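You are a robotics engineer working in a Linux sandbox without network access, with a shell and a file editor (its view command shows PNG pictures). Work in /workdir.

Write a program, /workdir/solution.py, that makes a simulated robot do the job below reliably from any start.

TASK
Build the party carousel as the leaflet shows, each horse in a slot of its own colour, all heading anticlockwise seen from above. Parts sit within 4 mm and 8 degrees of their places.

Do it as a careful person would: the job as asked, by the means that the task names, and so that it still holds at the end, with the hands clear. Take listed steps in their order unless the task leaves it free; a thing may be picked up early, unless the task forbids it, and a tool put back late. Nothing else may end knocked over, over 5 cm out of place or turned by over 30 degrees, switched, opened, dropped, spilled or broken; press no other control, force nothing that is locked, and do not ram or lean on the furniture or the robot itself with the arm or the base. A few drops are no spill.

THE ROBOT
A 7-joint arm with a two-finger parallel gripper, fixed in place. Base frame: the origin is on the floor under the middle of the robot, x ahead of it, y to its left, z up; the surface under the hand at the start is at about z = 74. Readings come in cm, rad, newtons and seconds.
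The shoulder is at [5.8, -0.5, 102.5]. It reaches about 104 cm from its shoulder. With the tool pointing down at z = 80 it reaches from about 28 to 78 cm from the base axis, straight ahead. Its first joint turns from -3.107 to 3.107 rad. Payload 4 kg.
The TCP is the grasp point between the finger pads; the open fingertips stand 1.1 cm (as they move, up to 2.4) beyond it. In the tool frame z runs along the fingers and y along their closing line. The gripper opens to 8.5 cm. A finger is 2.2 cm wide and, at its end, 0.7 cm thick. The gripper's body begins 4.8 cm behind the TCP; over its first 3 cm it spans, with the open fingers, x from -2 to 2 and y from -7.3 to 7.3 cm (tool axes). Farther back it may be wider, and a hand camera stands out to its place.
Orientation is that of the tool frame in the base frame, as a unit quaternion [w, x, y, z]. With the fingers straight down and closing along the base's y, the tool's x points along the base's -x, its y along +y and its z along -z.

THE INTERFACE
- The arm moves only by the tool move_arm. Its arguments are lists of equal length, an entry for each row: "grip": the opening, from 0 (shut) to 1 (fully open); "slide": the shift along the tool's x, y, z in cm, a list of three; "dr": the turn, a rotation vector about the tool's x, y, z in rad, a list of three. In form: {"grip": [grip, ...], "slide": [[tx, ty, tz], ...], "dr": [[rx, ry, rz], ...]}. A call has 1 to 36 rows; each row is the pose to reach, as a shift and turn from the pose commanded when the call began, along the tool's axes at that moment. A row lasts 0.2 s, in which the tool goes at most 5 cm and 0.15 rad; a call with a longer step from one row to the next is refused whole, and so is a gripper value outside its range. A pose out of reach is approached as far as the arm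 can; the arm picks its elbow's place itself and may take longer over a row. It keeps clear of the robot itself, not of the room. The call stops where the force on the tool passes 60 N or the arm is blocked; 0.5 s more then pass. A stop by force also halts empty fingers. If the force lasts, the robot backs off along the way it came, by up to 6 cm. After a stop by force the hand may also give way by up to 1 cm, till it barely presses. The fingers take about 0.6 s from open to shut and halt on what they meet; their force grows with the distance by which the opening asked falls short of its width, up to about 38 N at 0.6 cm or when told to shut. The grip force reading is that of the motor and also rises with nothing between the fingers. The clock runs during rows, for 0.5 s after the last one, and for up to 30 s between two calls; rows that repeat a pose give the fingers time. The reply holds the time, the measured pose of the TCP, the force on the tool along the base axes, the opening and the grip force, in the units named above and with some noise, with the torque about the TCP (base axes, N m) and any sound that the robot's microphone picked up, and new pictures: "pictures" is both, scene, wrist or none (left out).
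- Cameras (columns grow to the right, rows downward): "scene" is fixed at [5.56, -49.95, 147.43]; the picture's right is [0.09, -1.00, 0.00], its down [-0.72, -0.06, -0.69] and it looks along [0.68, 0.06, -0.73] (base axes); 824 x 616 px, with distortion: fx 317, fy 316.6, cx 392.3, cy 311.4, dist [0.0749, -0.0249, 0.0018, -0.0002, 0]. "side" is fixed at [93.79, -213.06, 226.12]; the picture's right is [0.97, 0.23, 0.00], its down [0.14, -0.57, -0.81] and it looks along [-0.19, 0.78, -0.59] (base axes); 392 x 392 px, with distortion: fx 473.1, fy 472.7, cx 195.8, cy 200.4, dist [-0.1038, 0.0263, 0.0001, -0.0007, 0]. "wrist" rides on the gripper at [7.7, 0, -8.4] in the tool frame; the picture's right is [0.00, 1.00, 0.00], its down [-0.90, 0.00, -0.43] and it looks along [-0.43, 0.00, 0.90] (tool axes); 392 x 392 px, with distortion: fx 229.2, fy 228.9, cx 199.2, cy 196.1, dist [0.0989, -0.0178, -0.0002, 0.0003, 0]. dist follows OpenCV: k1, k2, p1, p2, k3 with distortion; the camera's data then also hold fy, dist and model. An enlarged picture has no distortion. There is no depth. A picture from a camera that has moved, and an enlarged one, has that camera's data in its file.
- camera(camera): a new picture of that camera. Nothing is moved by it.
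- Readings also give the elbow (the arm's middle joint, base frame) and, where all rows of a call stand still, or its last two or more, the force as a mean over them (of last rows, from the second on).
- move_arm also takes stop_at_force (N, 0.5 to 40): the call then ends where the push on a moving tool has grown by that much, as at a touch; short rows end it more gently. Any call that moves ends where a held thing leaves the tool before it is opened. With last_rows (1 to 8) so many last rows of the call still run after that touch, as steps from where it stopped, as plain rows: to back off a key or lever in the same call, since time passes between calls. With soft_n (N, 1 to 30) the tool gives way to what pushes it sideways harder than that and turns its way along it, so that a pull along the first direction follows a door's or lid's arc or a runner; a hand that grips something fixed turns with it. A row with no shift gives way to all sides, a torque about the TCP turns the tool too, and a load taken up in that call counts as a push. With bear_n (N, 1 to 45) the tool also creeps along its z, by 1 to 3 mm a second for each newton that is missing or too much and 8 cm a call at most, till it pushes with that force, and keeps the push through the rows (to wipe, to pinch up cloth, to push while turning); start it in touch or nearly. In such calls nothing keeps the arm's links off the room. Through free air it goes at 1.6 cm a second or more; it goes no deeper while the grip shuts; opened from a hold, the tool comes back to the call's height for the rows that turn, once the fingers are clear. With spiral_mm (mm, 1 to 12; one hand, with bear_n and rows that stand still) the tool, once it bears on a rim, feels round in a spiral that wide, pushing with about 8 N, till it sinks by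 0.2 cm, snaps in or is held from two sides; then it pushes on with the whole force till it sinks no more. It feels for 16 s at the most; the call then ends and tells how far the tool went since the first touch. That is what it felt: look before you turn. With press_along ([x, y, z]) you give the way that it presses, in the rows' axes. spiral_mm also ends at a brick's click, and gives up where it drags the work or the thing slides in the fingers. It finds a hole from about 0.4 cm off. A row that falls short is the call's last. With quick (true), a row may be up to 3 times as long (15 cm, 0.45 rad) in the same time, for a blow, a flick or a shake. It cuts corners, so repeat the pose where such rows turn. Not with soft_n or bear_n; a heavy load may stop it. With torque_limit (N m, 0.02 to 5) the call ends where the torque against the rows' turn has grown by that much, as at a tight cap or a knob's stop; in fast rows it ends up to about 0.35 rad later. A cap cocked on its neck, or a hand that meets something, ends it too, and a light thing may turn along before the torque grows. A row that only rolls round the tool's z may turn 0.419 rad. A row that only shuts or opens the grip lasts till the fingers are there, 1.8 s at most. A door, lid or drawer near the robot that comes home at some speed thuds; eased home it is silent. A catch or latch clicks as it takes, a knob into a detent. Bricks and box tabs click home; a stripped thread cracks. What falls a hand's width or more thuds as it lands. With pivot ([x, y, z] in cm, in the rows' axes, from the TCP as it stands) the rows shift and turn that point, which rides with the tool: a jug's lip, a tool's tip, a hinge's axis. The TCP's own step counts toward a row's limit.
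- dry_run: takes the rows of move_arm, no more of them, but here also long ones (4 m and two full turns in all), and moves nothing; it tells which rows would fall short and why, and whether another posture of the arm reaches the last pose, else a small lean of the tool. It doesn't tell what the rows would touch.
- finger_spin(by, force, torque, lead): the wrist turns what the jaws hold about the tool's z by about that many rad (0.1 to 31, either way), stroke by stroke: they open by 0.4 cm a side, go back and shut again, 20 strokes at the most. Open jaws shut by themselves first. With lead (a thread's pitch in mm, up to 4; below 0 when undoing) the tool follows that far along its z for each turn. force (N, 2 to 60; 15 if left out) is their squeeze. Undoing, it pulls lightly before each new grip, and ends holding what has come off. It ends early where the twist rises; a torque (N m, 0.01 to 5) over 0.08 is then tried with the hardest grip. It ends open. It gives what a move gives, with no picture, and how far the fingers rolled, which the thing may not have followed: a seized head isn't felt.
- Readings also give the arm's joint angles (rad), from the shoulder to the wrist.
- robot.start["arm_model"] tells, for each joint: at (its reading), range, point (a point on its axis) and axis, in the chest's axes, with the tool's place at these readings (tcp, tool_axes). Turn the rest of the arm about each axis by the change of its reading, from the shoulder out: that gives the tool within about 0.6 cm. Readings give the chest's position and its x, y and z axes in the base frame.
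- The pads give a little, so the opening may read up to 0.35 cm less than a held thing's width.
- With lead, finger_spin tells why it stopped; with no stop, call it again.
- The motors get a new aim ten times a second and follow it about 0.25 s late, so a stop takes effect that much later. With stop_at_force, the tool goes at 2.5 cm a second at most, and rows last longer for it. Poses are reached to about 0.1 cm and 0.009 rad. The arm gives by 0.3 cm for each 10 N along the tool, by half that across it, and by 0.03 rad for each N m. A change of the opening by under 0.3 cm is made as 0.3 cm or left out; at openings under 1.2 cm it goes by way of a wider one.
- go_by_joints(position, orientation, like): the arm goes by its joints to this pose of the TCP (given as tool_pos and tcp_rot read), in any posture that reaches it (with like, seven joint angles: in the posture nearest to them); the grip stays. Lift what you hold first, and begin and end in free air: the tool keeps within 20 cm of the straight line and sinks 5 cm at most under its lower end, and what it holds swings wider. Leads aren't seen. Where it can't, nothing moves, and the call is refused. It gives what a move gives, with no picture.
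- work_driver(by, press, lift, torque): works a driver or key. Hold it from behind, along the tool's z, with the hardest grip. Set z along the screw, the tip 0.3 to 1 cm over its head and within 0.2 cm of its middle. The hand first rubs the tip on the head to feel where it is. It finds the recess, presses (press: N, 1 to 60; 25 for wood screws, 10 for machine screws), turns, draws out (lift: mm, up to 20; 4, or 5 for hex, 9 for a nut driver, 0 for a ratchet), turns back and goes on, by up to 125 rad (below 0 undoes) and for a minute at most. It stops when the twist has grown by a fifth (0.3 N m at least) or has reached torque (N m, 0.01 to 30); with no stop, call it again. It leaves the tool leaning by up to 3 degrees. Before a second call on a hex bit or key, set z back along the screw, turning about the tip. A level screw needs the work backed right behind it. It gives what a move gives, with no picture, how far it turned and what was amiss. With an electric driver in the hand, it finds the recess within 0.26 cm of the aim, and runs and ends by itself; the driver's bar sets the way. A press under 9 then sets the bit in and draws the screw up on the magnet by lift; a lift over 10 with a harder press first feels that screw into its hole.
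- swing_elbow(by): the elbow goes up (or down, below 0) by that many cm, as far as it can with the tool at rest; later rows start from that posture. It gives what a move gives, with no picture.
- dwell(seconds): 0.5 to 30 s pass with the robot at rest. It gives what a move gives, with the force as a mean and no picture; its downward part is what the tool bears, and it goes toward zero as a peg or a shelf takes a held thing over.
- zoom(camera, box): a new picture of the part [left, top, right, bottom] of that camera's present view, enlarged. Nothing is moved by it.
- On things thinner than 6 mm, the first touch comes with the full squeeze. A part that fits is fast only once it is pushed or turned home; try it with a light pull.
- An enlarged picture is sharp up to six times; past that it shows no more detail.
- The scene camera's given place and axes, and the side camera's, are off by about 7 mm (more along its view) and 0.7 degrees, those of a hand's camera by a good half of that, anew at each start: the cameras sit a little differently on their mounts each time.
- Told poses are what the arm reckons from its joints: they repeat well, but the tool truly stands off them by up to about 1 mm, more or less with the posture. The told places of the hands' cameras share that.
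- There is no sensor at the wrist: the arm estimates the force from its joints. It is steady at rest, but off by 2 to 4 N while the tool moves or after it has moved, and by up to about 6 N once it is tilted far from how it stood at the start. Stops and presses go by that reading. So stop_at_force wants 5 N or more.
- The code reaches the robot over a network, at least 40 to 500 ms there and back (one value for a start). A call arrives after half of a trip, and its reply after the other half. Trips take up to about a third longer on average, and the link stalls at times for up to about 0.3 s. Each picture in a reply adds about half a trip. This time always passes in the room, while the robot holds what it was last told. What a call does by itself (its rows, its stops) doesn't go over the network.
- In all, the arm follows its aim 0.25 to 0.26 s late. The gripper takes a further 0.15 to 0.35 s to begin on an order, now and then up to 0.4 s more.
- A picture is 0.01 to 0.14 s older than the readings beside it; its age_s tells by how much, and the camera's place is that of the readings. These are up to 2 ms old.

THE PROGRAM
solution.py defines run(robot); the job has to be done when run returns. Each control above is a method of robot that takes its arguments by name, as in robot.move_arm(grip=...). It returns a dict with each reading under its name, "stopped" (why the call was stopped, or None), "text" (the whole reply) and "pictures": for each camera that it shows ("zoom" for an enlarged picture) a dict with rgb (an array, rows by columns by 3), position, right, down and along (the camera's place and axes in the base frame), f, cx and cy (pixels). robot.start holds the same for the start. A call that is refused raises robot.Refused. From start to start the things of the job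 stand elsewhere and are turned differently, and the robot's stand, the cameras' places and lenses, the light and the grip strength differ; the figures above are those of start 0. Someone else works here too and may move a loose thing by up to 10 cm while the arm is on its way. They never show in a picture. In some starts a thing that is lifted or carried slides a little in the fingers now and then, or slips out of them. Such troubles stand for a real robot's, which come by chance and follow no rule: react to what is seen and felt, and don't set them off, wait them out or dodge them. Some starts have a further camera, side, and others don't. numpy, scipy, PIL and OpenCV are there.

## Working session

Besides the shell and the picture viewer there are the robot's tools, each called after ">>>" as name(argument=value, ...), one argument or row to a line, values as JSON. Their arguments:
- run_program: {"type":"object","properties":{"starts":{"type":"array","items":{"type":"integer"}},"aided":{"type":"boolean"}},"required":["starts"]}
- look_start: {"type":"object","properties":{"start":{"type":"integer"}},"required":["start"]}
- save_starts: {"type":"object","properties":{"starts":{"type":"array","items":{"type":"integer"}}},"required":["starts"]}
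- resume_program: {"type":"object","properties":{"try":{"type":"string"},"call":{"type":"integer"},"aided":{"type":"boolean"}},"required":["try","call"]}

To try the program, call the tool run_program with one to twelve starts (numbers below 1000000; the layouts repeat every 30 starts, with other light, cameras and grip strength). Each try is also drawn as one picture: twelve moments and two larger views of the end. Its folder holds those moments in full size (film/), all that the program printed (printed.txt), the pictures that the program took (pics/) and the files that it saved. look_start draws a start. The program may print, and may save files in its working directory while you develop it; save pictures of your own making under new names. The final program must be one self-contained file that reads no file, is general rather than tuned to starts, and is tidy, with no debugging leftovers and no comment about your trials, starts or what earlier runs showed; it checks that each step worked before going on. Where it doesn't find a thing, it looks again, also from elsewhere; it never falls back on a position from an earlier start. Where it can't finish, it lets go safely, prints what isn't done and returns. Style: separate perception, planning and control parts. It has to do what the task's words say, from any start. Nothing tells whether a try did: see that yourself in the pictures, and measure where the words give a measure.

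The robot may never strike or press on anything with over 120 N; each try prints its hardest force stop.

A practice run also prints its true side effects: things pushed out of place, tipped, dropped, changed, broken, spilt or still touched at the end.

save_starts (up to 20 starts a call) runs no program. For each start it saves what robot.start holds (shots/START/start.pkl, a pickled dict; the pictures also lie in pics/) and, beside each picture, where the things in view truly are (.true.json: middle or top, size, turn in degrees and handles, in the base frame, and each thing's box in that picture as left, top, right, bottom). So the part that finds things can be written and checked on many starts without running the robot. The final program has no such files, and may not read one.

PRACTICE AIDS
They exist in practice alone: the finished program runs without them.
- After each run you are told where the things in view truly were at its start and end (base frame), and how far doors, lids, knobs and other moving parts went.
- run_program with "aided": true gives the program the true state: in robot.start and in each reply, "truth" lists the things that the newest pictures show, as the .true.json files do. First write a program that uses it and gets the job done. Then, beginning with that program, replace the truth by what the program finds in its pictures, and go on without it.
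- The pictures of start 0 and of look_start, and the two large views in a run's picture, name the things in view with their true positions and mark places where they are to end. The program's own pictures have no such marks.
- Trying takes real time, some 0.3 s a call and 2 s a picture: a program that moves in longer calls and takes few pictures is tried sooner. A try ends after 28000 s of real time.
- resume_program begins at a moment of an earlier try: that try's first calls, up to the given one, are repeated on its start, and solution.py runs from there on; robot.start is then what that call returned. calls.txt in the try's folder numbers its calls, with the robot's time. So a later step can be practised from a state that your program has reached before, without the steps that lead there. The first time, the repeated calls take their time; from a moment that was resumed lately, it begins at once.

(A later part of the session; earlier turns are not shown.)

```bash
cd /workdir; cat dev/p4b_strays.py dev/p5_arm.py
```

```text
# =============================================================================
# Perception: parts that have fallen and may rest anywhere, in any attitude
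# =============================================================================

def foreseen(view, tabletop):
    """For each pixel: how far off lies what it ought to show, and the colour of that, ANY where it is unknown."""
    step, eye = view.size[0] // 196, view.pose[:3, 3]
    pixels = np.stack(np.meshgrid(*(np.arange(step / 2 - 0.5, size, step) for size in view.size)), -1)
    depths, colours = [], []
    for ground in np.array_split(view.on_level(pixels, TABLE_TOP), 12):
        share, colour = cast(eye, ground, tabletop.bodies())
        colour[(colour == ANY) & (beyond(tabletop.edge, ground) < -0.5)] = TABLE
        printed = cast(eye, ground, [leaflet.body for leaflet in tabletop.of_kind(LEAFLET)])[1] != ANY
        colours.append(np.where(printed | view.blocked(ground), ANY, colour))
        depths.append(np.minimum(share, 1) * np.linalg.norm(ground - eye, axis=1))
    return [cv2.resize(np.concatenate(values).reshape(pixels.shape[:2]).astype(np.float32), view.size.tolist(),
                       interpolation=cv2.INTER_NEAREST) for values in (depths, colours)]


def surprises(view, expected, sought):
    """For each pixel and sought colour: how much it shows that colour unforeseen, and whether it could tell."""
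    reach = 2 * int(0.25 / view.pixel_size(view.on_level(view.middle, TABLE_TOP)[0]) + 1) + 1
    near = np.stack([cv2.dilate((expected == colour).astype(np.uint8), np.ones((reach, reach)))
                     for colour in range(ANY + 1)], -1)
    explained = view.colours * near
    novel = 1 - explained.max(-1)
    groups = [(RED, CREAM) if colour in (RED, CREAM) else (colour,) for colour in sought]
    shown = np.stack([view.colours[..., group].max(-1) * novel for group in groups], -1)
    masked = np.stack([explained[..., (*group, ANY)].max(-1) for group in groups], -1)
    return shown, np.maximum(1 - masked, shown)


class Traces:
    """How strongly some views show each of a kind's colours, unforeseen, in the cells of the space round a point."""

    STEP, REACH, HEIGHT = 0.5, 27, 28

    def __init__(self, views, kind, tabletop, middle):
        self.kind, sought = kind, np.unique(kind.mesh.colours)
        self.shape = (np.array([2 * self.REACH, 2 * self.REACH, self.HEIGHT]) / self.STEP).astype(int)
        self.corner = np.array([middle[0] - self.REACH, middle[1] - self.REACH, TABLE_TOP - self.STEP])
        self.cells = self.corner + (np.indices(self.shape).reshape(3, -1).T + 0.5) * self.STEP
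        total, count = np.zeros((2, len(self.cells), len(sought)), np.float32)
        for view in views:
            depth, expected = foreseen(view, tabletop)
            shown, telling = surprises(view, expected, sought)
            pixels = view.project(self.cells)
            index = view.index(pixels)
            seen = view.shows(pixels) & (np.linalg.norm(self.cells - view.pose[:3, 3], axis=1) < depth[index] + 0.2)
            total, count = total + shown[index] * seen[:, None], count + telling[index] * seen[:, None]
        strength = (total / np.maximum(count + 0.5, 2.5)).reshape(*self.shape, -1)
        self.strength = np.pad(strength[1:-1, 1:-1, 1:-1], [(1, 1)] * 3 + [(0, 0)])
        self.anchor = UP * kind.core[0]
        mesh, chance = kind.mesh, np.random.default_rng(0)
        areas = np.linalg.norm(np.cross(*(mesh.triangles[:, 1:] - mesh.triangles[:, :1]).swapaxes(0, 1)), axis=1)
        areas /= np.sqrt(np.bincount(mesh.colours, areas)[mesh.colours])
        faces = chance.choice(len(areas), 160, p=areas / areas.sum())
        self.points = np.einsum("fk,fkd->fd", chance.dirichlet([1, 1, 1], 160), mesh.triangles[faces]) - self.anchor
        self.channels = np.searchsorted(sought, mesh.colours[faces])

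    def score(self, places, rotations, count=160):
        """How well the kind suits the traces with its core at the places and in the rotations, broadcast together."""
        points = places[..., None, :] + self.points[:count] @ np.swapaxes(rotations, -1, -2)
        x, y, z = np.moveaxis(np.clip(((points - self.corner) / self.STEP).astype(int), 0, self.shape - 1), -1, 0)
        return self.strength[x, y, z, self.channels[:count]].mean(-1)

    def hot_spots(self, count):
        """The cells round the likeliest places of the kind's core."""
        blur = [self.kind.mesh.radius / 4 / self.STEP] * 3 + [0]
        heat = (np.sqrt(gaussian_filter(self.strength ** 2, blur)) @ np.bincount(self.channels)).ravel()
        stride = 5 * (1 + int(self.kind.core[1] / 2))
        for _ in range(count):
            distances = np.linalg.norm(self.cells - self.cells[heat.argmax()], axis=1)
            near = np.flatnonzero(distances < 0.5 * self.kind.mesh.radius + 1.5)
            yield self.cells[near[np.argsort(-heat[near])[::stride][:120]]]
            heat[distances < self.kind.mesh.radius] = 0

    def leads(self, count):
        """The poses that suit the traces best and differ from each other."""
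        chance = np.random.default_rng(0)
        attitudes = Rotation.from_quat(chance.normal(size=(2500 if self.kind.turns else 500, 4))).as_matrix()
        if self.kind in (DECK, CANOPY):
            attitudes = attitudes[attitudes[:, 2, 2] > 0.45]
        starts = []
        for cells in self.hot_spots(3):
            scores = np.array([self.score(cell, attitudes, 50) for cell in cells])
            starts += [(cells[scores[:, k].argmax()], attitudes[k]) for k in np.argsort(-scores.max(0))[:24]]
        places, rotations = map(np.array, zip(*starts))
        rows = np.arange(len(places))
        for scale in np.geomspace(1, 0.2, 14):
            steps = chance.normal(size=(40, 6)) * scale * (np.arange(40) > 0)[:, None]
            places = places[:, None] + 0.4 * steps[:, :3]
            rotations = Rotation.from_rotvec(0.14 * steps[:, 3:]).as_matrix() @ rotations[:, None]
            scores = self.score(places, rotations)
            places, rotations = places[rows, scores.argmax(1)], rotations[rows, scores.argmax(1)]
        poses = []
        for k in np.argsort(-scores.max(1)):
            pose = frame(places[k] - rotations[k] @ self.anchor, rotations[k])
            if scores[k].max() > 0.15 and not any(alike(self.kind, pose, other, 0.8, 0.3) for other in poses):
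                poses.append(pose)
        return poses[:count]


def alike(kind, first, second, distance, angle):
    """Whether a thing looks the same at two poses, to within a distance at its core and an angle."""
    between = inverse(first) @ second
    spin = wrap(yaw_of(between), 2 * np.pi / kind.turns) if kind.turns else 0.0
    core = UP * kind.core[0]
    return np.linalg.norm(apply(between, core) - core) < distance and np.hypot(lean_of(between), spin) < angle


def free_fit(views, kind, pose, others, shift, swing, mounts=()):
    """Fits a thing that may be off a pose every way, by about that shift and that swing."""
    axes = pose[:3, :3].T if kind.turns else pose[:3, :2].T
    guess = Guess(kind.mesh, pose, [*spreads([shift] * 3), *np.c_[0 * axes, swing * axes]])
    fit(views, [guess], others, np.geomspace(1.5 * shift, 0.05, 5), mounts)
    return guess


def seated_poses(tabletop, kind):
    """The poses that a part may have in those seats that are free, whether meant for it or not."""
    if kind in HORSES.values():
        seats, yaws = [(BASE, slot) for slot in SLOTS] + [(RACK, stall) for stall in STALLS], (0, np.pi)
    else:
        seats = [(support, seat) for part, support, seat in STEPS if part is kind]
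        yaws = np.arange(0, 2 * np.pi / kind.turns, 0.4 if kind is FLAG else 0.2) if kind in (FLAG, CANOPY) else [0]
    places = [thing.pose @ seat.pose for support, seat in seats for thing in tabletop.of_kind(support)]
    return [place @ frame(yaw=yaw) for place in places for yaw in yaws
            if all(gap(thing.pose, place)[0] > 0.6 for thing in tabletop.things)]


def likeliest(views, tabletop, kind, middle, leads=()):
    """How a fallen part most likely rests: on the table, in a seat or anyhow near a point.

    Gives how sure that is, from 0 to 1, and the pose.
    """
    def fitted(pose, shift, swing):
        chosen = best_views(views, apply(pose, kind.mesh.centre), 5)
        return free_fit(chosen, kind, pose, tabletop.bodies(), shift, swing)

    plain = tabletop.sightings(views, kind, kind.rests, 1, -0.5)
    plain += [fitted(pose, 0.12, 0.04) for pose in seated_poses(tabletop, kind)]
    spins = np.arange(3) * 2 * np.pi / 3 / kind.turns if kind.turns > 1 else [0]
    leads = [*leads, *Traces(views, kind, tabletop, middle).leads(6)]
    odd = [fitted(pose @ frame(yaw=spin), 0.4, 0.15) for pose in leads for spin in spins]
    ranked = [((guess.agreement - 0.07 * (guess in odd)) * np.sqrt(min(guess.count / 150, 1)), guess.pose)
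              for guess in plain + odd]
    ranked.sort(key=lambda one: -one[0])
    return next(((sure, pose) for sure, pose in ranked if tabletop.contact(kind, pose) < 0.7), (0.0, None))


# =============================================================================
# Planning: what the arm reaches and the ways it takes
# =============================================================================

UPPER_ARM, FOREARM, WRIST_TO_TCP = 42.1, 31.4, 30.95
JOINT_BOUNDS = np.array([[-2.9, 2.9], [-2.0, 2.0], [-1, 1], [0.3, 2.42], [-2.7, 2.7], [0.2, 1.95], [-2.85, 2.85]])


def upright_tool(heading):
    """The tool pointing down, its camera looking toward the heading."""
    return turn(UP * heading) @ np.diag([-1.0, 1.0, -1.0])


class Kinematics:
    """The arm with its elbow straight above the line from shoulder to wrist."""

    def __init__(self, start):
        chest = frame(start["chest position"], np.transpose(start["chest axes"]))
        first, second = apply(chest, start["arm_model"]["point"][:2])
        self.shoulder = np.array([first[0], first[1], second[2]])

    def bearing(self, point):
        return np.arctan2(point[1] - self.shoulder[1], point[0] - self.shoulder[0])

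    def posture(self, pose):
        """The joint angles for a tool pose; a wrist out of reach gives a straight elbow."""
        wrist = pose[:3, 3] - WRIST_TO_TCP * pose[:3, 2]
        span = np.linalg.norm(wrist - self.shoulder)
        elbow = np.arccos(np.clip((span ** 2 - UPPER_ARM ** 2 - FOREARM ** 2) / (2 * UPPER_ARM * FOREARM), -1, 1))
        lean = (np.arccos((wrist - self.shoulder)[2] / span)
                - np.arctan2(FOREARM * np.sin(elbow), UPPER_ARM + FOREARM * np.cos(elbow)))
        bearing = self.bearing(wrist)
        hand = (turn(UP * bearing) @ turn([0, lean + elbow, 0])).T @ pose[:3, :3]
        return np.array([bearing, lean, 0, elbow, -np.arctan2(hand[1, 2], hand[0, 2]),
                         np.arccos(np.clip(hand[2, 2], -1, 1)), np.arctan2(hand[2, 1], hand[2, 0])])

    def slack(self, pose):
        """How far the joints stay from their bounds at a pose; below zero it is out of reach."""
        angles = self.posture(pose)
        return min((angles - JOINT_BOUNDS[:, 0]).min(), (JOINT_BOUNDS[:, 1] - angles).min())

    def elbow(self, pose):
        bearing, lean = self.posture(pose)[:2]
        return self.shoulder + turn(UP * bearing) @ turn([0, lean, 0]) @ UP * UPPER_ARM

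    def stance(self, pose):
        """A tool pose as bearing, distance, height, roll and the three terms of its tilt."""
        point = pose[:3, 3]
        bearing, heading = self.bearing(point), np.arctan2(-pose[0, 1], pose[1, 1])
        return np.array([bearing, np.hypot(*(point - self.shoulder)[:2]), point[2], (heading - bearing) % (2 * np.pi),
                         *turn_vector(upright_tool(heading).T @ pose[:3, :3])])

    def pose_at(self, stance):
        bearing, distance, height, roll = stance[:4]
        x, y = self.shoulder[:2] + distance * np.array([np.cos(bearing), np.sin(bearing)])
        return frame((x, y, height), upright_tool(bearing + roll) @ turn(stance[4:]))

    def within_reach(self, pose, leaning=0.0):
        """The pose, drawn toward the middle of the arm's range as far as need be.

        One that lies too far out is first leant outward, by up to that angle.
        """
        outward = turn(UP * self.bearing(pose[:3, 3]))[:, 0]
        for _ in range(100):
            elbow = self.posture(pose)[3]
            if JOINT_BOUNDS[3, 0] + 0.1 < elbow < JOINT_BOUNDS[3, 1] - 0.02:
                break
            if elbow < 1.5 and leaning > 0:
                pose, leaning = frame(pose[:3, 3], turn(np.cross(outward, UP) * 0.04) @ pose[:3, :3]), leaning - 0.04
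            else:
                pose = shifted(pose, outward * (0.5 if elbow > 1.5 else -0.5))
        return pose

    def sweep(self, start, end):
        """Poses from start to end, round the shoulder and never through the last joint's stop."""
        first, last = self.stance(start), self.stance(end)
        change = np.abs(last - first)
        count = int(max(gap(start, end)[0] / 3, change[[0, *range(3, 7)]].max() / 0.15)) + 2
        return [self.pose_at(stance) for stance in np.linspace(first, last, count)]

    def pose_of(self, angles):
        bearing, lean, _, elbow, twist, bend, roll = angles
        upper, fore = (turn(UP * bearing) @ turn([0, angle, 0]) for angle in (lean, lean + elbow))
        hand = fore @ turn(-UP * twist) @ turn([0, bend, 0]) @ turn(UP * (np.pi - roll))
        return frame(self.shoulder + (UPPER_ARM * upper + FOREARM * fore + WRIST_TO_TCP * hand) @ UP, hand)

    def swing(self, start, end):
        """Poses from start to end with all joints turning evenly."""
        first, last = self.posture(start), self.posture(end)
        count = int(np.abs(last - first).max() / 0.08) + 2
        return [self.pose_of(angles) for angles in np.linspace(first, last, count)]

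    def links(self, pose, opening, elbow=None):
        """The hand and the arm as balls."""
        elbow = self.elbow(pose) if elbow is None else elbow
        wrist = pose[:3, 3] - WRIST_TO_TCP * pose[:3, 2]
        return np.concatenate([moved_beads(pose, hand_beads(round(opening, 1))), beads(wrist, elbow, 5.0),
                               beads(elbow, self.shoulder, 5.5)])


def blend(start, end, share):
    rotation = start[:3, :3] @ turn(share * turn_vector(start[:3, :3].T @ end[:3, :3]))
    return frame(start[:3, 3] + share * (end[:3, 3] - start[:3, 3]), rotation)


def paced(poses, step, swing=0.125):
    """One pose for each row of a move along the poses, gathering and losing speed gently."""
    lengths = [max(distance / step, angle / swing, 1e-6) for distance, angle in map(gap, poses, poses[1:])]
    marks = np.cumsum([0, *lengths])
    for count in itertools.count(1):
        speeds = np.minimum(np.minimum(np.arange(1, count + 1), np.arange(count, 0, -1)) / 2.5, 1)
        if speeds.sum() >= marks[-1]:
            break
    places = np.interp(np.cumsum(speeds) / speeds.sum() * marks[-1], marks, np.arange(len(poses)))
    legs = np.minimum(places.astype(int), len(poses) - 2)
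    return [blend(poses[leg], poses[leg + 1], place - leg) for leg, place in zip(legs, places)]
```

```bash
cd /workdir; cat dev/p6_planner.py
```

```text
# =============================================================================
# Planning: grasps, places and routes clear of all that is known
# =============================================================================

BACK_OFF = 7.0    # how far behind a grasp, along the fingers, the hand stops to look
HOVER = 2.5       # how far above the mouth of its seat a part stops to be looked at
ROOMY = 2.5       # a clearance that needs no improving
SPREADS = {1.8: 0.0, 1.1: 0.6, 0.6: 1.5}    # by how much the fingers open beyond a part, and the cost of it
NO_LOAD = np.zeros((0, 4))

# tool: the tool's pose in the part's frame. opening: that of the fingers as they come and go.
Grasp = namedtuple("Grasp", "tool hold opening cost")


class Goal:
    """Where a part is to go: onto a support and that deep into it, or else onto the table.

    options: its possible poses in the support's frame, each with how much less it is liked.
    rough: whether it is only to be got out of an awkward place, by any pinch.
    """

    def __init__(self, options, support=None, depth=0.0, rough=False):
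        self.options, self.support, self.depth, self.rough = options, support, depth, rough

    def place(self, option):
        return option if self.support is None else self.support.pose @ option


def backed_off(pose, distance=BACK_OFF):
    return pose @ frame((0, 0, -distance))


def tilt_of(tool):
    return np.pi - lean_of(tool)


@functools.cache
def pad_settings(hold, lowest, tilt, least):
    """Tool poses at a tilt with the pads on a hold and their lowest corner at a height, the firmest first."""
    rotation = upright_tool(0) @ turn([0, tilt, 0])
    face = np.array([(x, 0, z) for x in np.linspace(-0.5, 0.5, 5) * hold.breadth
                     for z in np.linspace(hold.low, hold.high, 25)])
    settings = []
    for side in np.linspace(-2.4, 2.4, 49):
        tip = np.array([side, 0, lowest + 1.1 * abs(np.sin(tilt))])
        x, _, z = ((face - tip) @ rotation).T
        inside = np.clip(np.minimum(1.1 - np.abs(x), np.minimum(-z, 3.6 + z)), 0, 0.8)
        firmness = np.sqrt(inside / 0.8).mean() * (hold.high - hold.low) * (1 - 0.01 * abs(side))
        if firmness > least:
            settings.append((firmness, backed_off(frame(tip, rotation), fingertip(hold.width))))
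    return sorted(settings, key=lambda setting: -setting[0])


def grasps(kind, pose, upright_after):
    """The ways to take a part as it rests, the best first."""
    lying = lean_of(pose) > 0.5
    options = []
    for hold in kind.holds:
        closings, heights, tilts = hold.closings, [hold.low], np.arange(-8, 9) * np.pi / 24
        least = 0.3 if closings is None else 0.09 if lying else 0.15
        if lying:
            level = np.arctan2(pose[2, 1], pose[2, 0]) + QUARTER
            closings = closings or [level + half + lean for half in (0, np.pi) for lean in (0, -0.2, 0.2, -0.4, 0.4)]
            heights = np.arange(hold.low - (0 if upright_after and not hold.breadth else 1.0), hold.high - 0.7, 0.5)
            tilts = np.arange(-13, 14) * np.pi / (24 if upright_after else 18)
        for closing, tilt in itertools.product(closings or np.arange(24) * np.pi / 12, tilts):
            about = frame(yaw=closing - QUARTER)
            attitude = pose @ about @ frame(rotation=upright_tool(0) @ turn([0, tilt, 0]))
            if abs(attitude[2, 1]) > 0.72 or tilt_of(attitude) > 1.1:
                continue
            cost = (hold.cost + tilt_of(attitude) + (abs(tilt) if upright_after else tilt_of(attitude))
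                    + 2 * abs(attitude[2, 1]))
            tips = oblong(1.1, hold.width / 2 + 1, fingertip(hold.width))
            for lowest in heights:
                for firmness, tool in pad_settings(hold, lowest, tilt, least):
                    if apply(pose @ about @ tool, tips)[:, 2].min() > TABLE_TOP + 0.12:
                        weakness = min(0.5 / firmness, 1.3 + 0.1 / firmness)
                        options += [Grasp(about @ tool, hold, hold.width + spread, cost + extra + weakness)
                                    for spread, extra in SPREADS.items()]
                        break
    return sorted(options, key=lambda grasp: grasp.cost)


def pinches(kind, pose):
    """The ways to get some hold of a part, however it rests, the best first."""
    options = []
    for pinch, side, levelling in itertools.product(kind.pinches, (1, -1), (0, 0.3)):
        line, middle = side * pose[:3, :3] @ pinch.line, apply(pose, pinch.middle)
        askew = np.clip(np.arcsin(0.999 * line[2]), -levelling, levelling)
        closing = turn(unit(np.cross(UP, line)) * askew) @ line
        if abs(closing[2]) > 0.85 or (levelling and abs(askew) < 0.02):
            continue
        down = unit(closing * closing[2] - UP)
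        for swing, slide in itertools.product(np.arange(-4, 5) / 4, (0, -0.6, 0.6, -1.1, 1.1)):
            along = turn(closing * swing) @ down
            touch = (frame(middle, np.c_[np.cross(closing, along), closing, along])
                     @ frame((slide, 0, abs(line @ along) * pinch.width / 2 - fingertip(pinch.width))))
            tips = apply(touch, oblong(1.1, pinch.width / 2 + 1, fingertip(pinch.width)))
            most = (tips[:, 2].min() - TABLE_TOP - 0.12) / -along[2]
            for depth in np.unique(np.minimum([0, 0.15, 0.5, 1.0], most)) if most > 0.03 and along[2] < -0.45 else ():
                cost = tilt_of(touch) + abs(closing[2]) + abs(askew) + 0.3 / (depth + 0.1) + 0.5 * abs(slide)
                options += [Grasp(inverse(pose) @ backed_off(touch, -depth), pinch, pinch.width + spread, cost + extra)
                            for spread, extra in SPREADS.items() if pinch.width + spread <= WIDEST]
    return sorted(options, key=lambda grasp: grasp.cost)


def own_cost(kind, grasp):
    """What speaks against a grasp because the hand comes near the rest of the part."""
    skin = apply(inverse(grasp.tool), kind.skin)
    between = grasp.hold.width / 2 + (0.2 if isinstance(grasp.hold, Pinch) else 0.06)
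    jutting = skin[(np.abs(skin[:, 1]) > between) | (skin[:, 2] < -2.5)]
    balls = np.concatenate([moved_beads(frame((0, 0, -back)), hand_beads(grasp.opening)) for back in (0, 1.5, 3)]
                           + [hand_beads(grasp.hold.width)])
    clearance = Obstacles([jutting]).clearance(balls)
    return np.inf if clearance < 0.1 else 0.1 / (clearance + 0.2) * (kind is FLAG)


def seat_goal(kind, support, *seats):
    """The goal of a part in any of some seats. Canopy and flag are best turned as the leaflet draws them."""
    options = []
    for seat in seats:
        turns, dislike = seat.turns or 24, 0.0
        if kind.turns and not seat.turns:
            drawn, dislike = max(kind.turns, 2), 3.0
            offset = yaw_of(support.root.pose) - yaw_of(support.pose)
            options += [(seat.pose @ frame(yaw=offset + k * 2 * np.pi / drawn), 0.0) for k in range(drawn)]
        options += [(seat.pose @ frame(yaw=k * 2 * np.pi / turns), dislike) for k in range(turns)]
    return Goal(options, support, seats[0].depth)


def on_table(places):
    """A list with the goal of a part at any of some places, if there are any."""
    return [Goal([(place, 0.0) for place in places])] if places else []


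class Obstacles:
    """The surfaces of some things, for asking how far balls stay from them."""

    def __init__(self, points):
        self.tree = cKDTree(np.concatenate([*points, [[0, 0, -1e3]]]), balanced_tree=False, compact_nodes=False)

    def clearance(self, balls):
        least = ROOMY
        for group, bound in ((balls[balls[:, 3] <= 1], 1), (balls[balls[:, 3] > 1], 5.5)):
            distances = self.tree.query(group[:, :3], distance_upper_bound=bound + ROOMY)[0]
            least = (distances - group[:, 3]).min(initial=least)
        return least


class Planner:
    """Chooses grasps and routes among the things that are known, leaving out the one being handled."""

    def __init__(self, kinematics, tabletop, handled=None):
        self.kinematics, self.tabletop = kinematics, tabletop
        self.things = [thing for thing in tabletop.things if thing is not handled]
        self.obstacles = Obstacles([thing.skin for thing in self.things])
        self.neighbours = functools.cache(
            lambda support: Obstacles([thing.skin for thing in self.things if thing is not support]))
        corners = tabletop.edge.points[tabletop.edge.vertices]
        self.fence = ConvexHull(np.concatenate([corners, (circle(25, 0, 8) + kinematics.shoulder)[:, :2]]))

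    def headroom(self, balls, give=0.0):
        """How far balls stay above the table and, with some give, off the walls that may stand round it."""
        return (np.minimum(balls[:, 2] - TABLE_TOP, 6 + give - beyond(self.fence, balls)) - balls[:, 3]).min()

    def balls(self, poses, opening, load=NO_LOAD):
        return np.concatenate([part for pose in poses
                               for part in (self.kinematics.links(pose, opening), moved_beads(pose, load))])

    def room(self, poses, opening, load=NO_LOAD, give=0.0):
        """The least clearance of the robot and its load at some tool poses."""
        balls = self.balls(poses, opening, load)
        return min(self.obstacles.clearance(balls), self.headroom(balls, give))

    def hand_cost(self, tool, grasp, support, lift, allowance, leeway=0.0):
        """What speaks against having the hand here, coming and going both along its fingers and upward.

        With leeway, the hand may stop that much short, and the joints may go a little past their bounds.
        """
        tool = shifted(tool, UP * leeway)
        poses = [tool, backed_off(tool, 3), backed_off(tool), *[shifted(tool, UP * lift * k / 3) for k in (1, 2, 3)]]
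        slack = min(self.kinematics.slack(pose) for pose in (poses[0], poses[2], poses[5])) + leeway / 4
        cost = 3 * max(0.3 - slack, 0)
        if slack < 0 or cost >= allowance or self.obstacles.clearance(moved_beads(tool, hand_beads(grasp.opening))) < 0.12:
            return np.inf
        balls = np.concatenate([self.balls(poses, grasp.opening), moved_beads(tool, hand_beads(grasp.hold.width))])
        if self.headroom(balls) < 0.08 or self.obstacles.clearance(balls) < 0.12:
            return np.inf
        return cost + 0.3 / (self.neighbours(support).clearance(balls) + 0.1) - 0.3 / (ROOMY + 0.1)

    def roll_cost(self, start, end):
        return 0.04 * abs(self.kinematics.stance(start)[3] - self.kinematics.stance(end)[3])

    def choose_place(self, grasp, start, goal, allowance=np.inf, leeway=0.0):
        """The best of a goal's options for a held part, with its cost; or None."""
        best, tools = None, [goal.place(option) @ grasp.tool for option, _ in goal.options]
        costs = [dislike + self.roll_cost(start, tool) for tool, (_, dislike) in zip(tools, goal.options)]
        for k in np.argsort(costs):
            if costs[k] >= allowance:
                break
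            cost = costs[k] + self.hand_cost(tools[k], grasp, goal.support, goal.depth + HOVER,
                                             allowance - costs[k], leeway)
            if cost < allowance:
                best, allowance = (goal.options[k][0], cost), cost - 0.05
        return best

    def choose_grasp(self, thing, start, goal):
        """The best grasp that serves to take a thing and to bring it to its goal, or None."""
        best, allowance = None, 9.0
        upright = lean_of(goal.options[0][0]) < 0.5
        for grasp in pinches(thing.kind, thing.pose) if goal.rough else grasps(thing.kind, thing.pose, upright):
            if grasp.cost >= allowance:
                break
            tool = thing.pose @ grasp.tool
            cost = grasp.cost + self.roll_cost(start, tool) + sum(gap(tool, other)[1] < 0.6 for other in thing.shunned)
            cost += self.hand_cost(tool, grasp, thing.support, 4, allowance - cost)
            cost += own_cost(thing.kind, grasp) if cost < allowance else 0
            place = self.choose_place(grasp, tool, goal, allowance - cost) if cost < allowance else None
            if place:
                best, allowance = grasp, cost + place[1] - 0.03
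        return best

    def parking(self, thing, pose):
        """Poses on free stretches of the table, in easy reach, in which a thing rests as it does in a pose."""
        spots = self.tabletop.spots(2, thing.kind.mesh.radius + 3)
        distances = np.linalg.norm((spots - self.kinematics.shoulder)[:, :2], axis=1)
        room = cKDTree(np.concatenate([other.skin[:, :2] for other in self.things])).query(spots[:, :2])[0]
        room -= thing.kind.mesh.radius
        costs = (np.maximum(0.2 * np.abs(distances - 52), distances - 60) - np.minimum(room, 9)
                 + 0.05 * np.linalg.norm(spots - thing.middle, axis=1) + 0.4 * np.maximum(beyond(self.fence, spots), -20)
                 + np.maximum(beyond(self.tabletop.edge, spots), -15))
        costs[(room < 1.5) | (distances > 70) | (distances < 33)] = np.inf
        rest = max(thing.kind.rests, key=lambda rest: rest[2, :3] @ pose[2, :3])
        places = []
        while len(places) < 24 and np.isfinite(costs).any():
            spot = spots[costs.argmin()]
            places += [frame(spot, yaw=k * np.pi / 4) @ rest for k in range(8)]
            costs[np.linalg.norm(spots - spot, axis=1) < 12] = np.inf
        return places

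    def stabling(self, thing):
        """A list with the goal of a horse in the rack, if there is a stall for it."""
        for rack in self.tabletop.of_kind(RACK) if thing.kind in HORSES.values() else ():
            free = [stall for stall in STALLS
                    if all(gap(other.pose, rack.pose @ stall.pose)[0] > 1 for other in self.things)]
            if free:
                return [seat_goal(thing.kind, rack, *free)]
        return []

    def detours(self, thing, start, goal):
        """Goals from which a part that can't go straight to its own could be taken there, the best first."""
        stalls = [] if thing.support else self.stabling(thing)
        standing = on_table(self.parking(thing, np.eye(4))) if lean_of(thing.pose) > 0.5 else []
        places = self.parking(thing, thing.pose)
        yield from stalls
        for onward in (goal, *stalls, *standing):
            if onward in standing:
                yield onward
            for first in range(0, len(places), 8):
                yield from on_table([place for place in places[first:first + 8]
                                     if self.choose_grasp(Thing(thing.kind, place), start, onward)])
        yield from self.dump(thing)

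    def dump(self, thing):
        """A list with the goal of a part that is only to be let go just above some free stretch of the table."""
        places, options = self.parking(thing, thing.pose), []
        for k, place in enumerate(places):
            unturned = frame(rotation=turn(UP * k * np.pi / 4) @ thing.pose[:3, :3])
            foot = apply(unturned, thing.kind.mesh.centre) * [1, 1, 0] + UP * apply(unturned, thing.kind.skin)[:, 2].min()
            spot = apply(place, thing.kind.mesh.centre) * [1, 1, 0] + UP * TABLE_TOP
            options += [(shifted(place, UP), 0.0), (shifted(unturned, spot - foot + UP), 1.5)]
        return [Goal(options, rough=True)] if options else []

    def refuges(self, thing, pose):
        """Goals at which a held part, taken from a pose, can be got rid of."""
        return self.stabling(thing) + on_table(self.parking(thing, pose))

    def showings(self, grasp, start, view):
        """Tool poses over the table that turn a held part's underside to a fixed camera, the best first."""
        eye, options = view.pose[:3, 3], []
        for bearing, distance, height in itertools.product(np.arange(-1.2, 1.3, 0.3), (36, 46, 56, 66), (18, 26, 34)):
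            foot = self.kinematics.shoulder * [1, 1, 0] + turn(UP * bearing) @ [distance, 0, TABLE_TOP + height]
            if beyond(self.fence, foot[None])[0] > -6 or not view.shows(view.project(foot), 40):
                continue
            sight = unit(eye - foot)
            for slant, side in itertools.product((0.5, 0.8), (-0.6, 0, 0.6)):
                down = turn(UP * side) @ turn(unit(np.cross(UP, sight)) * slant) @ sight
                across = unit(np.cross(UP, down))
                for roll in np.arange(12) * np.pi / 6:
                    tool = frame(foot, np.c_[across, np.cross(across, down), -down] @ turn(UP * roll)) @ grasp.tool
                    slack = self.kinematics.slack(tool)
                    if slack > 0.06:
                        options.append((tilt_of(tool) + 1.5 * np.arccos(down @ sight) + 0.01 * gap(start, tool)[0]
                                        + 0.02 * np.linalg.norm(eye - foot) + 0.2 / slack, tool))
        chosen = []
        for _, tool in sorted(options, key=lambda option: option[0]):
            if all(gap(tool, other)[0] > 7 for other in chosen) and self.room([tool], grasp.opening) >= ROOMY:
                chosen.append(tool)
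                yield tool

    def route(self, start, end, opening, load=NO_LOAD, floor=TABLE_TOP):
        """Legs from one tool pose to another: up, across and down, as low as is safe. None if there is no way."""
        kinematics = self.kinematics
        off_walls = self.headroom(self.balls([start, end], opening, load) + [0, 0, 100, 0])

        def room(poses):
            return self.room(poses, opening, load, give=max(ROOMY + 0.5 - off_walls, 0))

        def passable(poses):
            angles = np.array([kinematics.posture(pose) for pose in poses])
            return (min(map(kinematics.slack, poses[1:])) > min(kinematics.slack(start), 0) - 0.1
                    and np.abs(np.diff(angles[:, [4, 6]], axis=0)).max() < 0.9)

        rising, sinking = room([start]), room([end])
        direct = kinematics.sweep(start, end)
        if len(direct) < 4 and room(direct) > min(rising, sinking) - 0.2 and passable(direct):
            return [direct]
        heights = np.arange(max(start[2, 3], end[2, 3], floor), TABLE_TOP + 55, 3)
        for leaning, height in itertools.product((0.0, 0.5), heights):
            first, last = (kinematics.within_reach(shifted(pose, UP * (height - pose[2, 3])), leaning)
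                           for pose in (start, end))
            up, across, down = (kinematics.sweep(*ends) for ends in ((start, first), (first, last), (last, end)))
            if not passable(across):
                across = kinematics.swing(first, last)
            if (all(map(passable, (up, across, down))) and room(across) > ROOMY - 0.1
                    and room(up) > min(rising, 0.5 * rising, 1) - 0.1
                    and room(down) > min(sinking, 0.5 * sinking, 1) - 0.1):
                return [leg for leg in (up, across, down) if max(gap(leg[0], leg[-1])) > 0.005] or [direct]
        return None
```

```bash
cd /workdir; cat dev/p7_control.py dev/p8_scout.py
```

```text
# =============================================================================
# Control
# =============================================================================

class Setback(Exception):
    """A step went wrong in a way that another attempt may put right."""


class Impasse(Exception):
    """A step can't be done, however often it is tried."""


class Arm:
    """Moves the tool and the fingers, and keeps the latest readings."""

    def __init__(self, robot):
        self.robot = robot
        self.reading = robot.start
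        self.kinematics = Kinematics(robot.start)
        self.aim = self.pose
        self.grip = WIDEST

    @property
    def pose(self):
        return frame(self.reading["tool_pos"], Rotation.from_quat(np.roll(self.reading["tcp_rot"], -1)).as_matrix())

    @property
    def opening(self):
        return float(np.clip(self.reading["opening"], 0, WIDEST))

    @property
    def force(self):
        return np.array(self.reading.get("mean force", self.reading["force"]))

    def links(self):
        return self.kinematics.links(self.pose, self.opening, np.array(self.reading["elbow"]))

    def run_rows(self, poses, **options):
        """Goes through one pose a row. Tells whether it got to the end."""
        for first in range(0, len(poses), 36):
            batch = poses[first:first + 36]
            steps = [inverse(self.aim) @ pose for pose in batch]
            self.reading = self.robot.move_arm(grip=[self.grip / WIDEST] * len(steps),
                                               slide=[step[:3, 3].tolist() for step in steps],
                                               dr=[turn_vector(step[:3, :3]).tolist() for step in steps], **options)
            distance, angle = gap(self.pose, batch[-1])
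            if self.reading["stopped"] or distance > 0.9 or angle > 0.06:
                self.aim = self.pose
                return False
            self.aim = batch[-1]
        return True

    def travel(self, legs, step=4.0):
        """Follows the legs of a route, each a list of poses, and comes to rest."""
        rows = [row for leg in legs for row in paced(leg, step)]
        if not self.run_rows(rows + rows[-1:]):
            raise Setback("the arm did not get where it was sent")

    def move(self, pose, step=2.5):
        self.travel([[self.aim, pose]], step)

    def biased(self, pose):
        """What to aim at for a pose nearby, given how far the tool stands off its present aim."""
        return shifted(pose, self.aim[:3, 3] - self.pose[:3, 3])

    def steer(self, pose, tolerance, point=(0, 0, 0)):
        """Moves to a pose nearby and takes out, bit by bit, what error is left at a point of the tool frame."""
        aim = self.biased(pose)
        for _ in range(5):
            error = apply(pose, point) - apply(self.pose, point)
            if np.linalg.norm(error * [1, 1, 0.5]) < tolerance and gap(self.pose, pose)[1] < 0.015:
                break
            self.move(aim, 1.5)
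            aim = shifted(self.aim, 0.6 * np.clip(apply(pose, point) - apply(self.pose, point), -0.5, 0.5))

    def lift_elbow(self):
        if self.reading["elbow"][2] < self.kinematics.elbow(self.pose)[2] - 1.5:
            self.reading = self.robot.swing_elbow(by=30)

    def feel(self, pose, step, force):
        """Moves straight to a pose unless it meets a push. Tells whether it got there."""
        return self.run_rows(paced([self.aim, pose], step) + [pose] * 2, stop_at_force=force)

        self.grip = float(np.clip(opening, 0, WIDEST))
        self.run_rows([self.aim] * 3)

    def settle_posture(self, pose):
        """Goes to a pose by the joints, with the elbow up."""
        quaternion = np.roll(Rotation.from_matrix(pose[:3, :3]).as_quat(), 1)
        self.reading = self.robot.go_by_joints(position=pose[:3, 3].tolist(), orientation=quaternion.tolist(),
                                               like=self.kinematics.posture(pose).tolist())
        self.aim = self.pose


class Cameras:
    """Takes pictures and turns them into views."""

    def __init__(self, robot, arm):
        self.robot, self.arm = robot, arm
        self.mounts = {"scene": Mount([0.7, 0.7, 1.1, 0.013, 0.013, 0.013]),
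                       "wrist": Mount([0.4, 0.4, 0.6, 0.008, 0.008, 0.008])}
        self.first = {name: self.view(name, robot.start["pictures"][name]) for name in self.mounts}
        self.first_tool = arm.pose

    def view(self, name, picture):
        return View(picture, self.mounts[name], self.arm.links())

    def shoot(self, name):
        return self.view(name, self.robot.camera(camera=name)["pictures"][name])

    def close_up(self, name, point, radius):
        """A list with the enlarged view of a ball; empty where the camera doesn't face it."""
        lens = self.first[name]
        if name == "wrist":
            point = apply(self.first_tool @ inverse(self.arm.pose), point)
        pixel = lens.project(point)
        if not lens.shows(pixel, 0):
            return []
        half = np.clip(radius / lens.pixel_size(point) * lens.size / lens.size.min(), lens.size / 14, lens.size / 2 - 1)
        middle = np.clip(pixel, half, lens.size - half)
        box = [int(edge) for edge in (*(middle - half), *(middle + half))]
        return [self.view(name, self.robot.zoom(camera=name, box=box)["pictures"]["zoom"])]


# =============================================================================
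# The job: looking round
# =============================================================================

LOOKOUT_HEIGHT = TABLE_TOP + 36
ROLLS = (0.6, 2.2, 3.8, 5.4)    # turns of the hand that show a place from four sides
OTHER_ROLLS = (1.4, 3.0, 4.6, 5.9)


class Scout:
    """Carries the hand's camera about, finds the things and keeps their poses up to date."""

    def __init__(self, arm, cameras, tabletop):
        self.arm, self.cameras, self.tabletop = arm, cameras, tabletop
        self.kinematics = arm.kinematics

    def lookout(self, point, roll, height=LOOKOUT_HEIGHT, aside=0.0):
        """A tool pose above a point, or that far to the camera's side of it."""
        tool = upright_tool(self.kinematics.bearing(point) + roll)
        return self.kinematics.within_reach(frame((point[0], point[1], height), tool) @ frame((aside, 0, 0)))

    def go(self, pose):
        """Takes the empty hand to a pose, over the top of any part that may have been moved into its way."""
        legs = Planner(self.kinematics, self.tabletop).route(self.arm.aim, pose, self.arm.grip, floor=TABLE_TOP + 19)
        if legs is None:
            raise Setback("no clear way for the hand")
        self.arm.travel(legs)

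    def peek(self, point, roll, height=LOOKOUT_HEIGHT, aside=0.0):
        """A list with a view from a lookout, or from as much higher as there is room; empty if there is no way there."""
        self.arm.grip = WIDEST
        planner = Planner(self.kinematics, self.tabletop)
        for level in np.arange(height, LOOKOUT_HEIGHT + 10, 4):
            pose = self.lookout(point, roll, level, aside)
            if planner.room([pose], WIDEST) >= ROOMY:
                with contextlib.suppress(Setback):
                    self.go(pose)
                    return [self.cameras.shoot("wrist")]
                break
        return []

    def find_base(self):
        """Finds the base, if need be from several places, and brings the hand above it."""
        self.arm.move(shifted(self.arm.aim, UP * max(LOOKOUT_HEIGHT - self.arm.aim[2, 3], 0.5)))
        base = self.tabletop.begin_with_base(list(self.cameras.first.values()))
        for bearing in (0, -0.6, 0.6):
            if base is None:
                self.arm.settle_posture(self.lookout(turn(UP * bearing) @ [42, 0, 0], 0.6))
                base = self.tabletop.begin_with_base([self.cameras.shoot("wrist"), self.cameras.shoot("scene")])
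        if base is None:
            raise Setback("the base is nowhere to be seen")
        self.arm.settle_posture(self.lookout(base.middle, 0.6))
        return base

    def survey(self):
        """Finds all things, and works out from them how the cameras truly sit."""
        tabletop, wrist, scene = self.tabletop, self.cameras.mounts["wrist"], self.cameras.mounts["scene"]
        centre = self.find_base().middle
        above = []
        for roll in ROLLS:
            self.arm.travel([self.kinematics.sweep(self.arm.aim, self.lookout(centre, roll))])
            above.append(self.cameras.shoot("wrist"))
        aside = [self.cameras.shoot("scene")]
        base = tabletop.begin_with_base(above[::-1])
        if base is None:
            raise Setback("the base is not where it seemed to be")
        wrist.balance(above, base.pose)
        scene.balance(aside, base.pose)
        base.pose = refined(above, BASE, base.pose, [], 1.0, 0.05, [wrist]).pose
        tabletop.trace_edge(above + aside)
        tabletop.seek(above, LARGE_THINGS, 0.45)
        self.align_wrist(above, tabletop.things)
        self.align_scene(aside, (3, 2, 1, 0.5, 0.3))
        tabletop.take_stock(above + aside)
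        self.search(STOCK, lookouts=4)
        close = []
        for roll, tilt in ((4.7, 0.35), (3.1, 0), (1.2, -0.35)):
            tool = upright_tool(self.kinematics.bearing(base.middle) + roll) @ turn([0, tilt, 0])
            pose = backed_off(frame(base.middle, tool), 12)
            if Planner(self.kinematics, tabletop).room([pose], WIDEST) < 2 or self.kinematics.slack(pose) < 0:
                pose = self.lookout(base.middle, roll, TABLE_TOP + 21)
            self.go(pose)
            close.append(self.cameras.shoot("wrist"))
        if not self.follow(base, close[-1:]):
            self.align_wrist(above + close, [base])
        self.review(aside[0])

    def align_wrist(self, views, things):
        guesses = [seated_guess(thing, 2) for thing in things]
        fit(views, guesses, self.tabletop.bodies(things), mounts=[self.cameras.mounts["wrist"]])
        for thing, guess in zip(things, guesses):
            self.tabletop.relocate(thing, guess.pose)

    def align_scene(self, views, reaches):
        guesses = [Guess(*thing.body, []) for thing in self.tabletop.things]
        fit(views, guesses, [], reaches, [self.cameras.mounts["scene"]])

    def search(self, kinds, near=None, lookouts=10):
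        """Looks from one place after another till nothing of these kinds is lacking."""
        if near is None:
            spots = self.tabletop.spots(22, 4)
            middle = self.tabletop.things[0].middle
            places = [(spot, roll) for spot, roll in zip(spots, itertools.cycle((0.6, 5.6)))]
            places.sort(key=lambda place: abs(np.linalg.norm(place[0] - middle) - 30))
        else:
            places = [(near, roll, TABLE_TOP + 27) for roll in ROLLS]
        views = []
        for place in places[:lookouts]:
            if not self.tabletop.lacking(kinds):
                return
            views = views[-3:] + self.peek(*place)
            self.tabletop.trace_edge(views[-1:])
            self.tabletop.take_stock(views + [self.cameras.shoot("scene")])

    def look_round(self, point, height, rolls):
        """Slanting views of a point from several sides, and the scene camera's enlarged and whole views."""
        rolls = sorted(rolls, reverse=bool(self.kinematics.stance(self.arm.aim)[3] > np.pi))
        views = [view for roll in rolls for view in self.peek(point, roll, point[2] + height, 8)]
        return views + self.cameras.close_up("scene", point, 0.7 * height) + [self.cameras.shoot("scene")]

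    def track_down(self, part):
        """Looks for a part that may rest anyhow: round one place after another, then closely where it seems to be."""
        tabletop, below = self.tabletop, np.array([*part.middle[:2], TABLE_TOP])
        spots = sorted(tabletop.spots(28, 4), key=lambda spot: np.linalg.norm(spot - below))
        sides = itertools.cycle([(ROLLS, OTHER_ROLLS), (OTHER_ROLLS, ROLLS)])
        for place, (far_rolls, near_rolls) in zip([below, below, *spots], sides):
            views = self.look_round(place, 27, far_rolls)
            if place is below:
                self.review(views[-1], views[:-1])
                self.review_jars(views)
            sure, pose = likeliest(views, tabletop, part.kind, place)
            NOTE("lead", part, sure, pose)
            if sure > (0.1 if place is below else 0.2):
                middle = apply(pose, part.kind.mesh.centre)
                sure, pose = likeliest(self.look_round(middle, 16, near_rolls), tabletop, part.kind, middle, [pose])
                NOTE("stray", part, sure, pose)
                if sure > 0.33:
                    stray = Thing(part.kind, settled(part.kind, pose), handled=True)
                    stray.shunned = part.shunned
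                    tabletop.things.append(stray)
                    return

    def find(self, thing):
        """Looks for what is no longer where it was: first near there, then all over the table."""
        if not thing.handled:
            self.search([thing.kind], thing.middle)
            self.search([thing.kind])
        if thing.handled or (thing.kind.holds and self.tabletop.lacking([thing.kind])):
            self.track_down(thing)
        NOTE("found", thing, *[other.pose for other in self.tabletop.of_kind(thing.kind)])

    def find_lost(self):
        while self.tabletop.lost:
            thing = self.tabletop.lost[-1]
            self.find(thing)
            self.tabletop.lost.remove(thing)

    def follow(self, root, views):
        """Refits a thing that bears others, wherever nearby it now stands. Tells whether it had been moved."""
        whole, others = self.tabletop.whole(root), self.tabletop.bodies(self.tabletop.borne_by(root))
        guess = refined(views, whole.kind, root.pose, others, 0.3, 0.04)
        if guess.agreement < 0.35 and guess.count > 60:
            spots = grid(root.pose[:2, 3] - 13, root.pose[:2, 3] + 13, 0.6).reshape(-1, 3)
            for _, pose in likely_poses(views, whole.kind, np.eye(4), spots, [], 4):
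                rival = refined(views, whole.kind, pose, others, 0.8, 0.2)
                guess = rival if rival.agreement > max(guess.agreement + 0.1, 0.3) else guess
        moved = gap(guess.pose, root.pose)[0] > 0.4
        NOTE("follow", root, guess, root.pose, guess.pose)
        if guess.agreement > 0.25:
            self.tabletop.relocate(root, guess.pose)
        return moved

    def review(self, scene, views=()):
        """Checks in a scene view that all still stands where it stood. Tells whether anything had moved."""
        tabletop, moved = self.tabletop, False
        for thing in [thing for thing in tabletop.things if thing.support is None]:
            guess = refined([scene], thing.kind, thing.pose, tabletop.bodies([thing]), 0.4, 0.05)
            if guess.count < max(25, 0.6 * thing.extent):
                continue
            if guess.agreement > 0.4 * thing.clarity and gap(guess.pose, thing.pose)[0] < 1.5:
                thing.clarity, thing.extent = max(thing.clarity, guess.agreement), max(thing.extent, guess.count)
            elif thing.kind in (BASE, LEAFLET):
                moved |= self.follow(thing, [scene, *views])
            elif thing.clarity > 0.4:
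                NOTE("gone", thing, guess, thing.clarity)
                tabletop.forget(thing)
                moved = True
        if moved:
            tabletop.take_stock([scene, *views])
        return moved

    def review_jars(self, views):
        """Checks that no jar has been knocked out of its ring."""
        for jar in [jar for jar in self.tabletop.of_kind(JAR) if jar.support]:
            guess = refined(best_views(views, jar.middle, 4), JAR, jar.pose, self.tabletop.bodies([jar]), 0.15, 0)
            NOTE("jar", jar, guess)
            if guess.count > 200 and guess.agreement < 0.15:
                self.tabletop.forget(jar)

    def inspect(self, thing, views):
        """Refits a part that the hand is about to take. Tells whether it is there."""
        others = [other for other in self.tabletop.things if other is not thing]
        bodies = [other.body for other in others]
        poses = [thing.pose]
        if thing.kind.turns == 1 and lean_of(thing.pose) < 0.3:
            turns = 2 if thing.support else 12
            poses = [thing.pose @ frame(yaw=k * 2 * np.pi / turns) for k in range(turns)]
        guess = max((refined(views, thing.kind, pose, bodies, 0.5, 0.15) for pose in poses),
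                    key=lambda guess: guess.agreement)
        NOTE("inspect", thing, guess)
        if guess.agreement < 0.35:
            return False
        thing.pose = guess.pose
        return True

    def still_there(self, part):
        """Has a last look at a part just before the fingers go round it."""
        guess = refined([self.cameras.shoot("wrist")], part.kind, part.pose, self.tabletop.bodies([part]), 0.2, 0.05)
        NOTE("last", part, guess)
        if guess.agreement < 0.3 or gap(guess.pose, part.pose)[0] > 0.5:
            return False
        part.pose = guess.pose
        return True

    def confirm(self, part):
        """Has a close look at a part before the hand, and at the whole table."""
        views = [self.cameras.shoot("wrist")]
        if not self.inspect(part, views):
            self.tabletop.forget(part.support if part.support and part.support.kind is RACK else part)
        scene = self.cameras.shoot("scene")
        self.review(scene, views)
        if part not in self.tabletop.things:
            self.tabletop.take_stock(views + [scene])
            raise Setback(f"the {part.kind.name} was not where it had been")

    def fit_placed(self, part, support):
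        """Fits a part that was let go, and what bears it. Gives the part's guess and where it ought to be."""
        tabletop, root = self.tabletop, support.root
        _, *aside = views = [self.cameras.shoot("wrist"), *self.cameras.close_up("scene", part.middle, 11)]
        freedoms = spreads((0.2, 0.2, 0.15), 0.03, 0.06 if part.kind.turns else 0)
        guess, under = Guess(*part.body, freedoms, part.pose[:3, 3]), seated_guess(tabletop.whole(root))
        fit(views, [guess, under], tabletop.bodies([part, *tabletop.borne_by(root)]),
            mounts=[view.loosen(0.3) for view in aside], count=400)
        NOTE("seated", part, guess, under, (inverse(under.pose @ inverse(root.pose) @ part.pose) @ guess.pose))
        return guess, under.pose

    def check_placed(self, part, support):
        """Looks whether a part that was let go sits where it was put, if need be from several sides."""
        for roll in (None, 0.8, 3.1, 5.4):
            if roll is not None:
                self.go(self.lookout(part.middle, roll, part.middle[2] + 14))
            if support is None:
                if self.inspect(part, [self.cameras.shoot("wrist")]):
                    return True
                break
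            guess, root_pose = self.fit_placed(part, support)
            place = root_pose @ inverse(support.root.pose) @ part.pose
            distance, angle = gap(guess.pose, place)
            if guess.agreement > 0.25 and guess.count > 40 and distance < 0.35 and angle < 0.12:
                self.tabletop.relocate(support.root, root_pose)
                upright = place @ frame(yaw=yaw_of(inverse(place) @ guess.pose))
                part.pose, part.support = guess.pose if part.kind in HORSES.values() else upright, support
                return True
        self.tabletop.forget(part)
        return False
```

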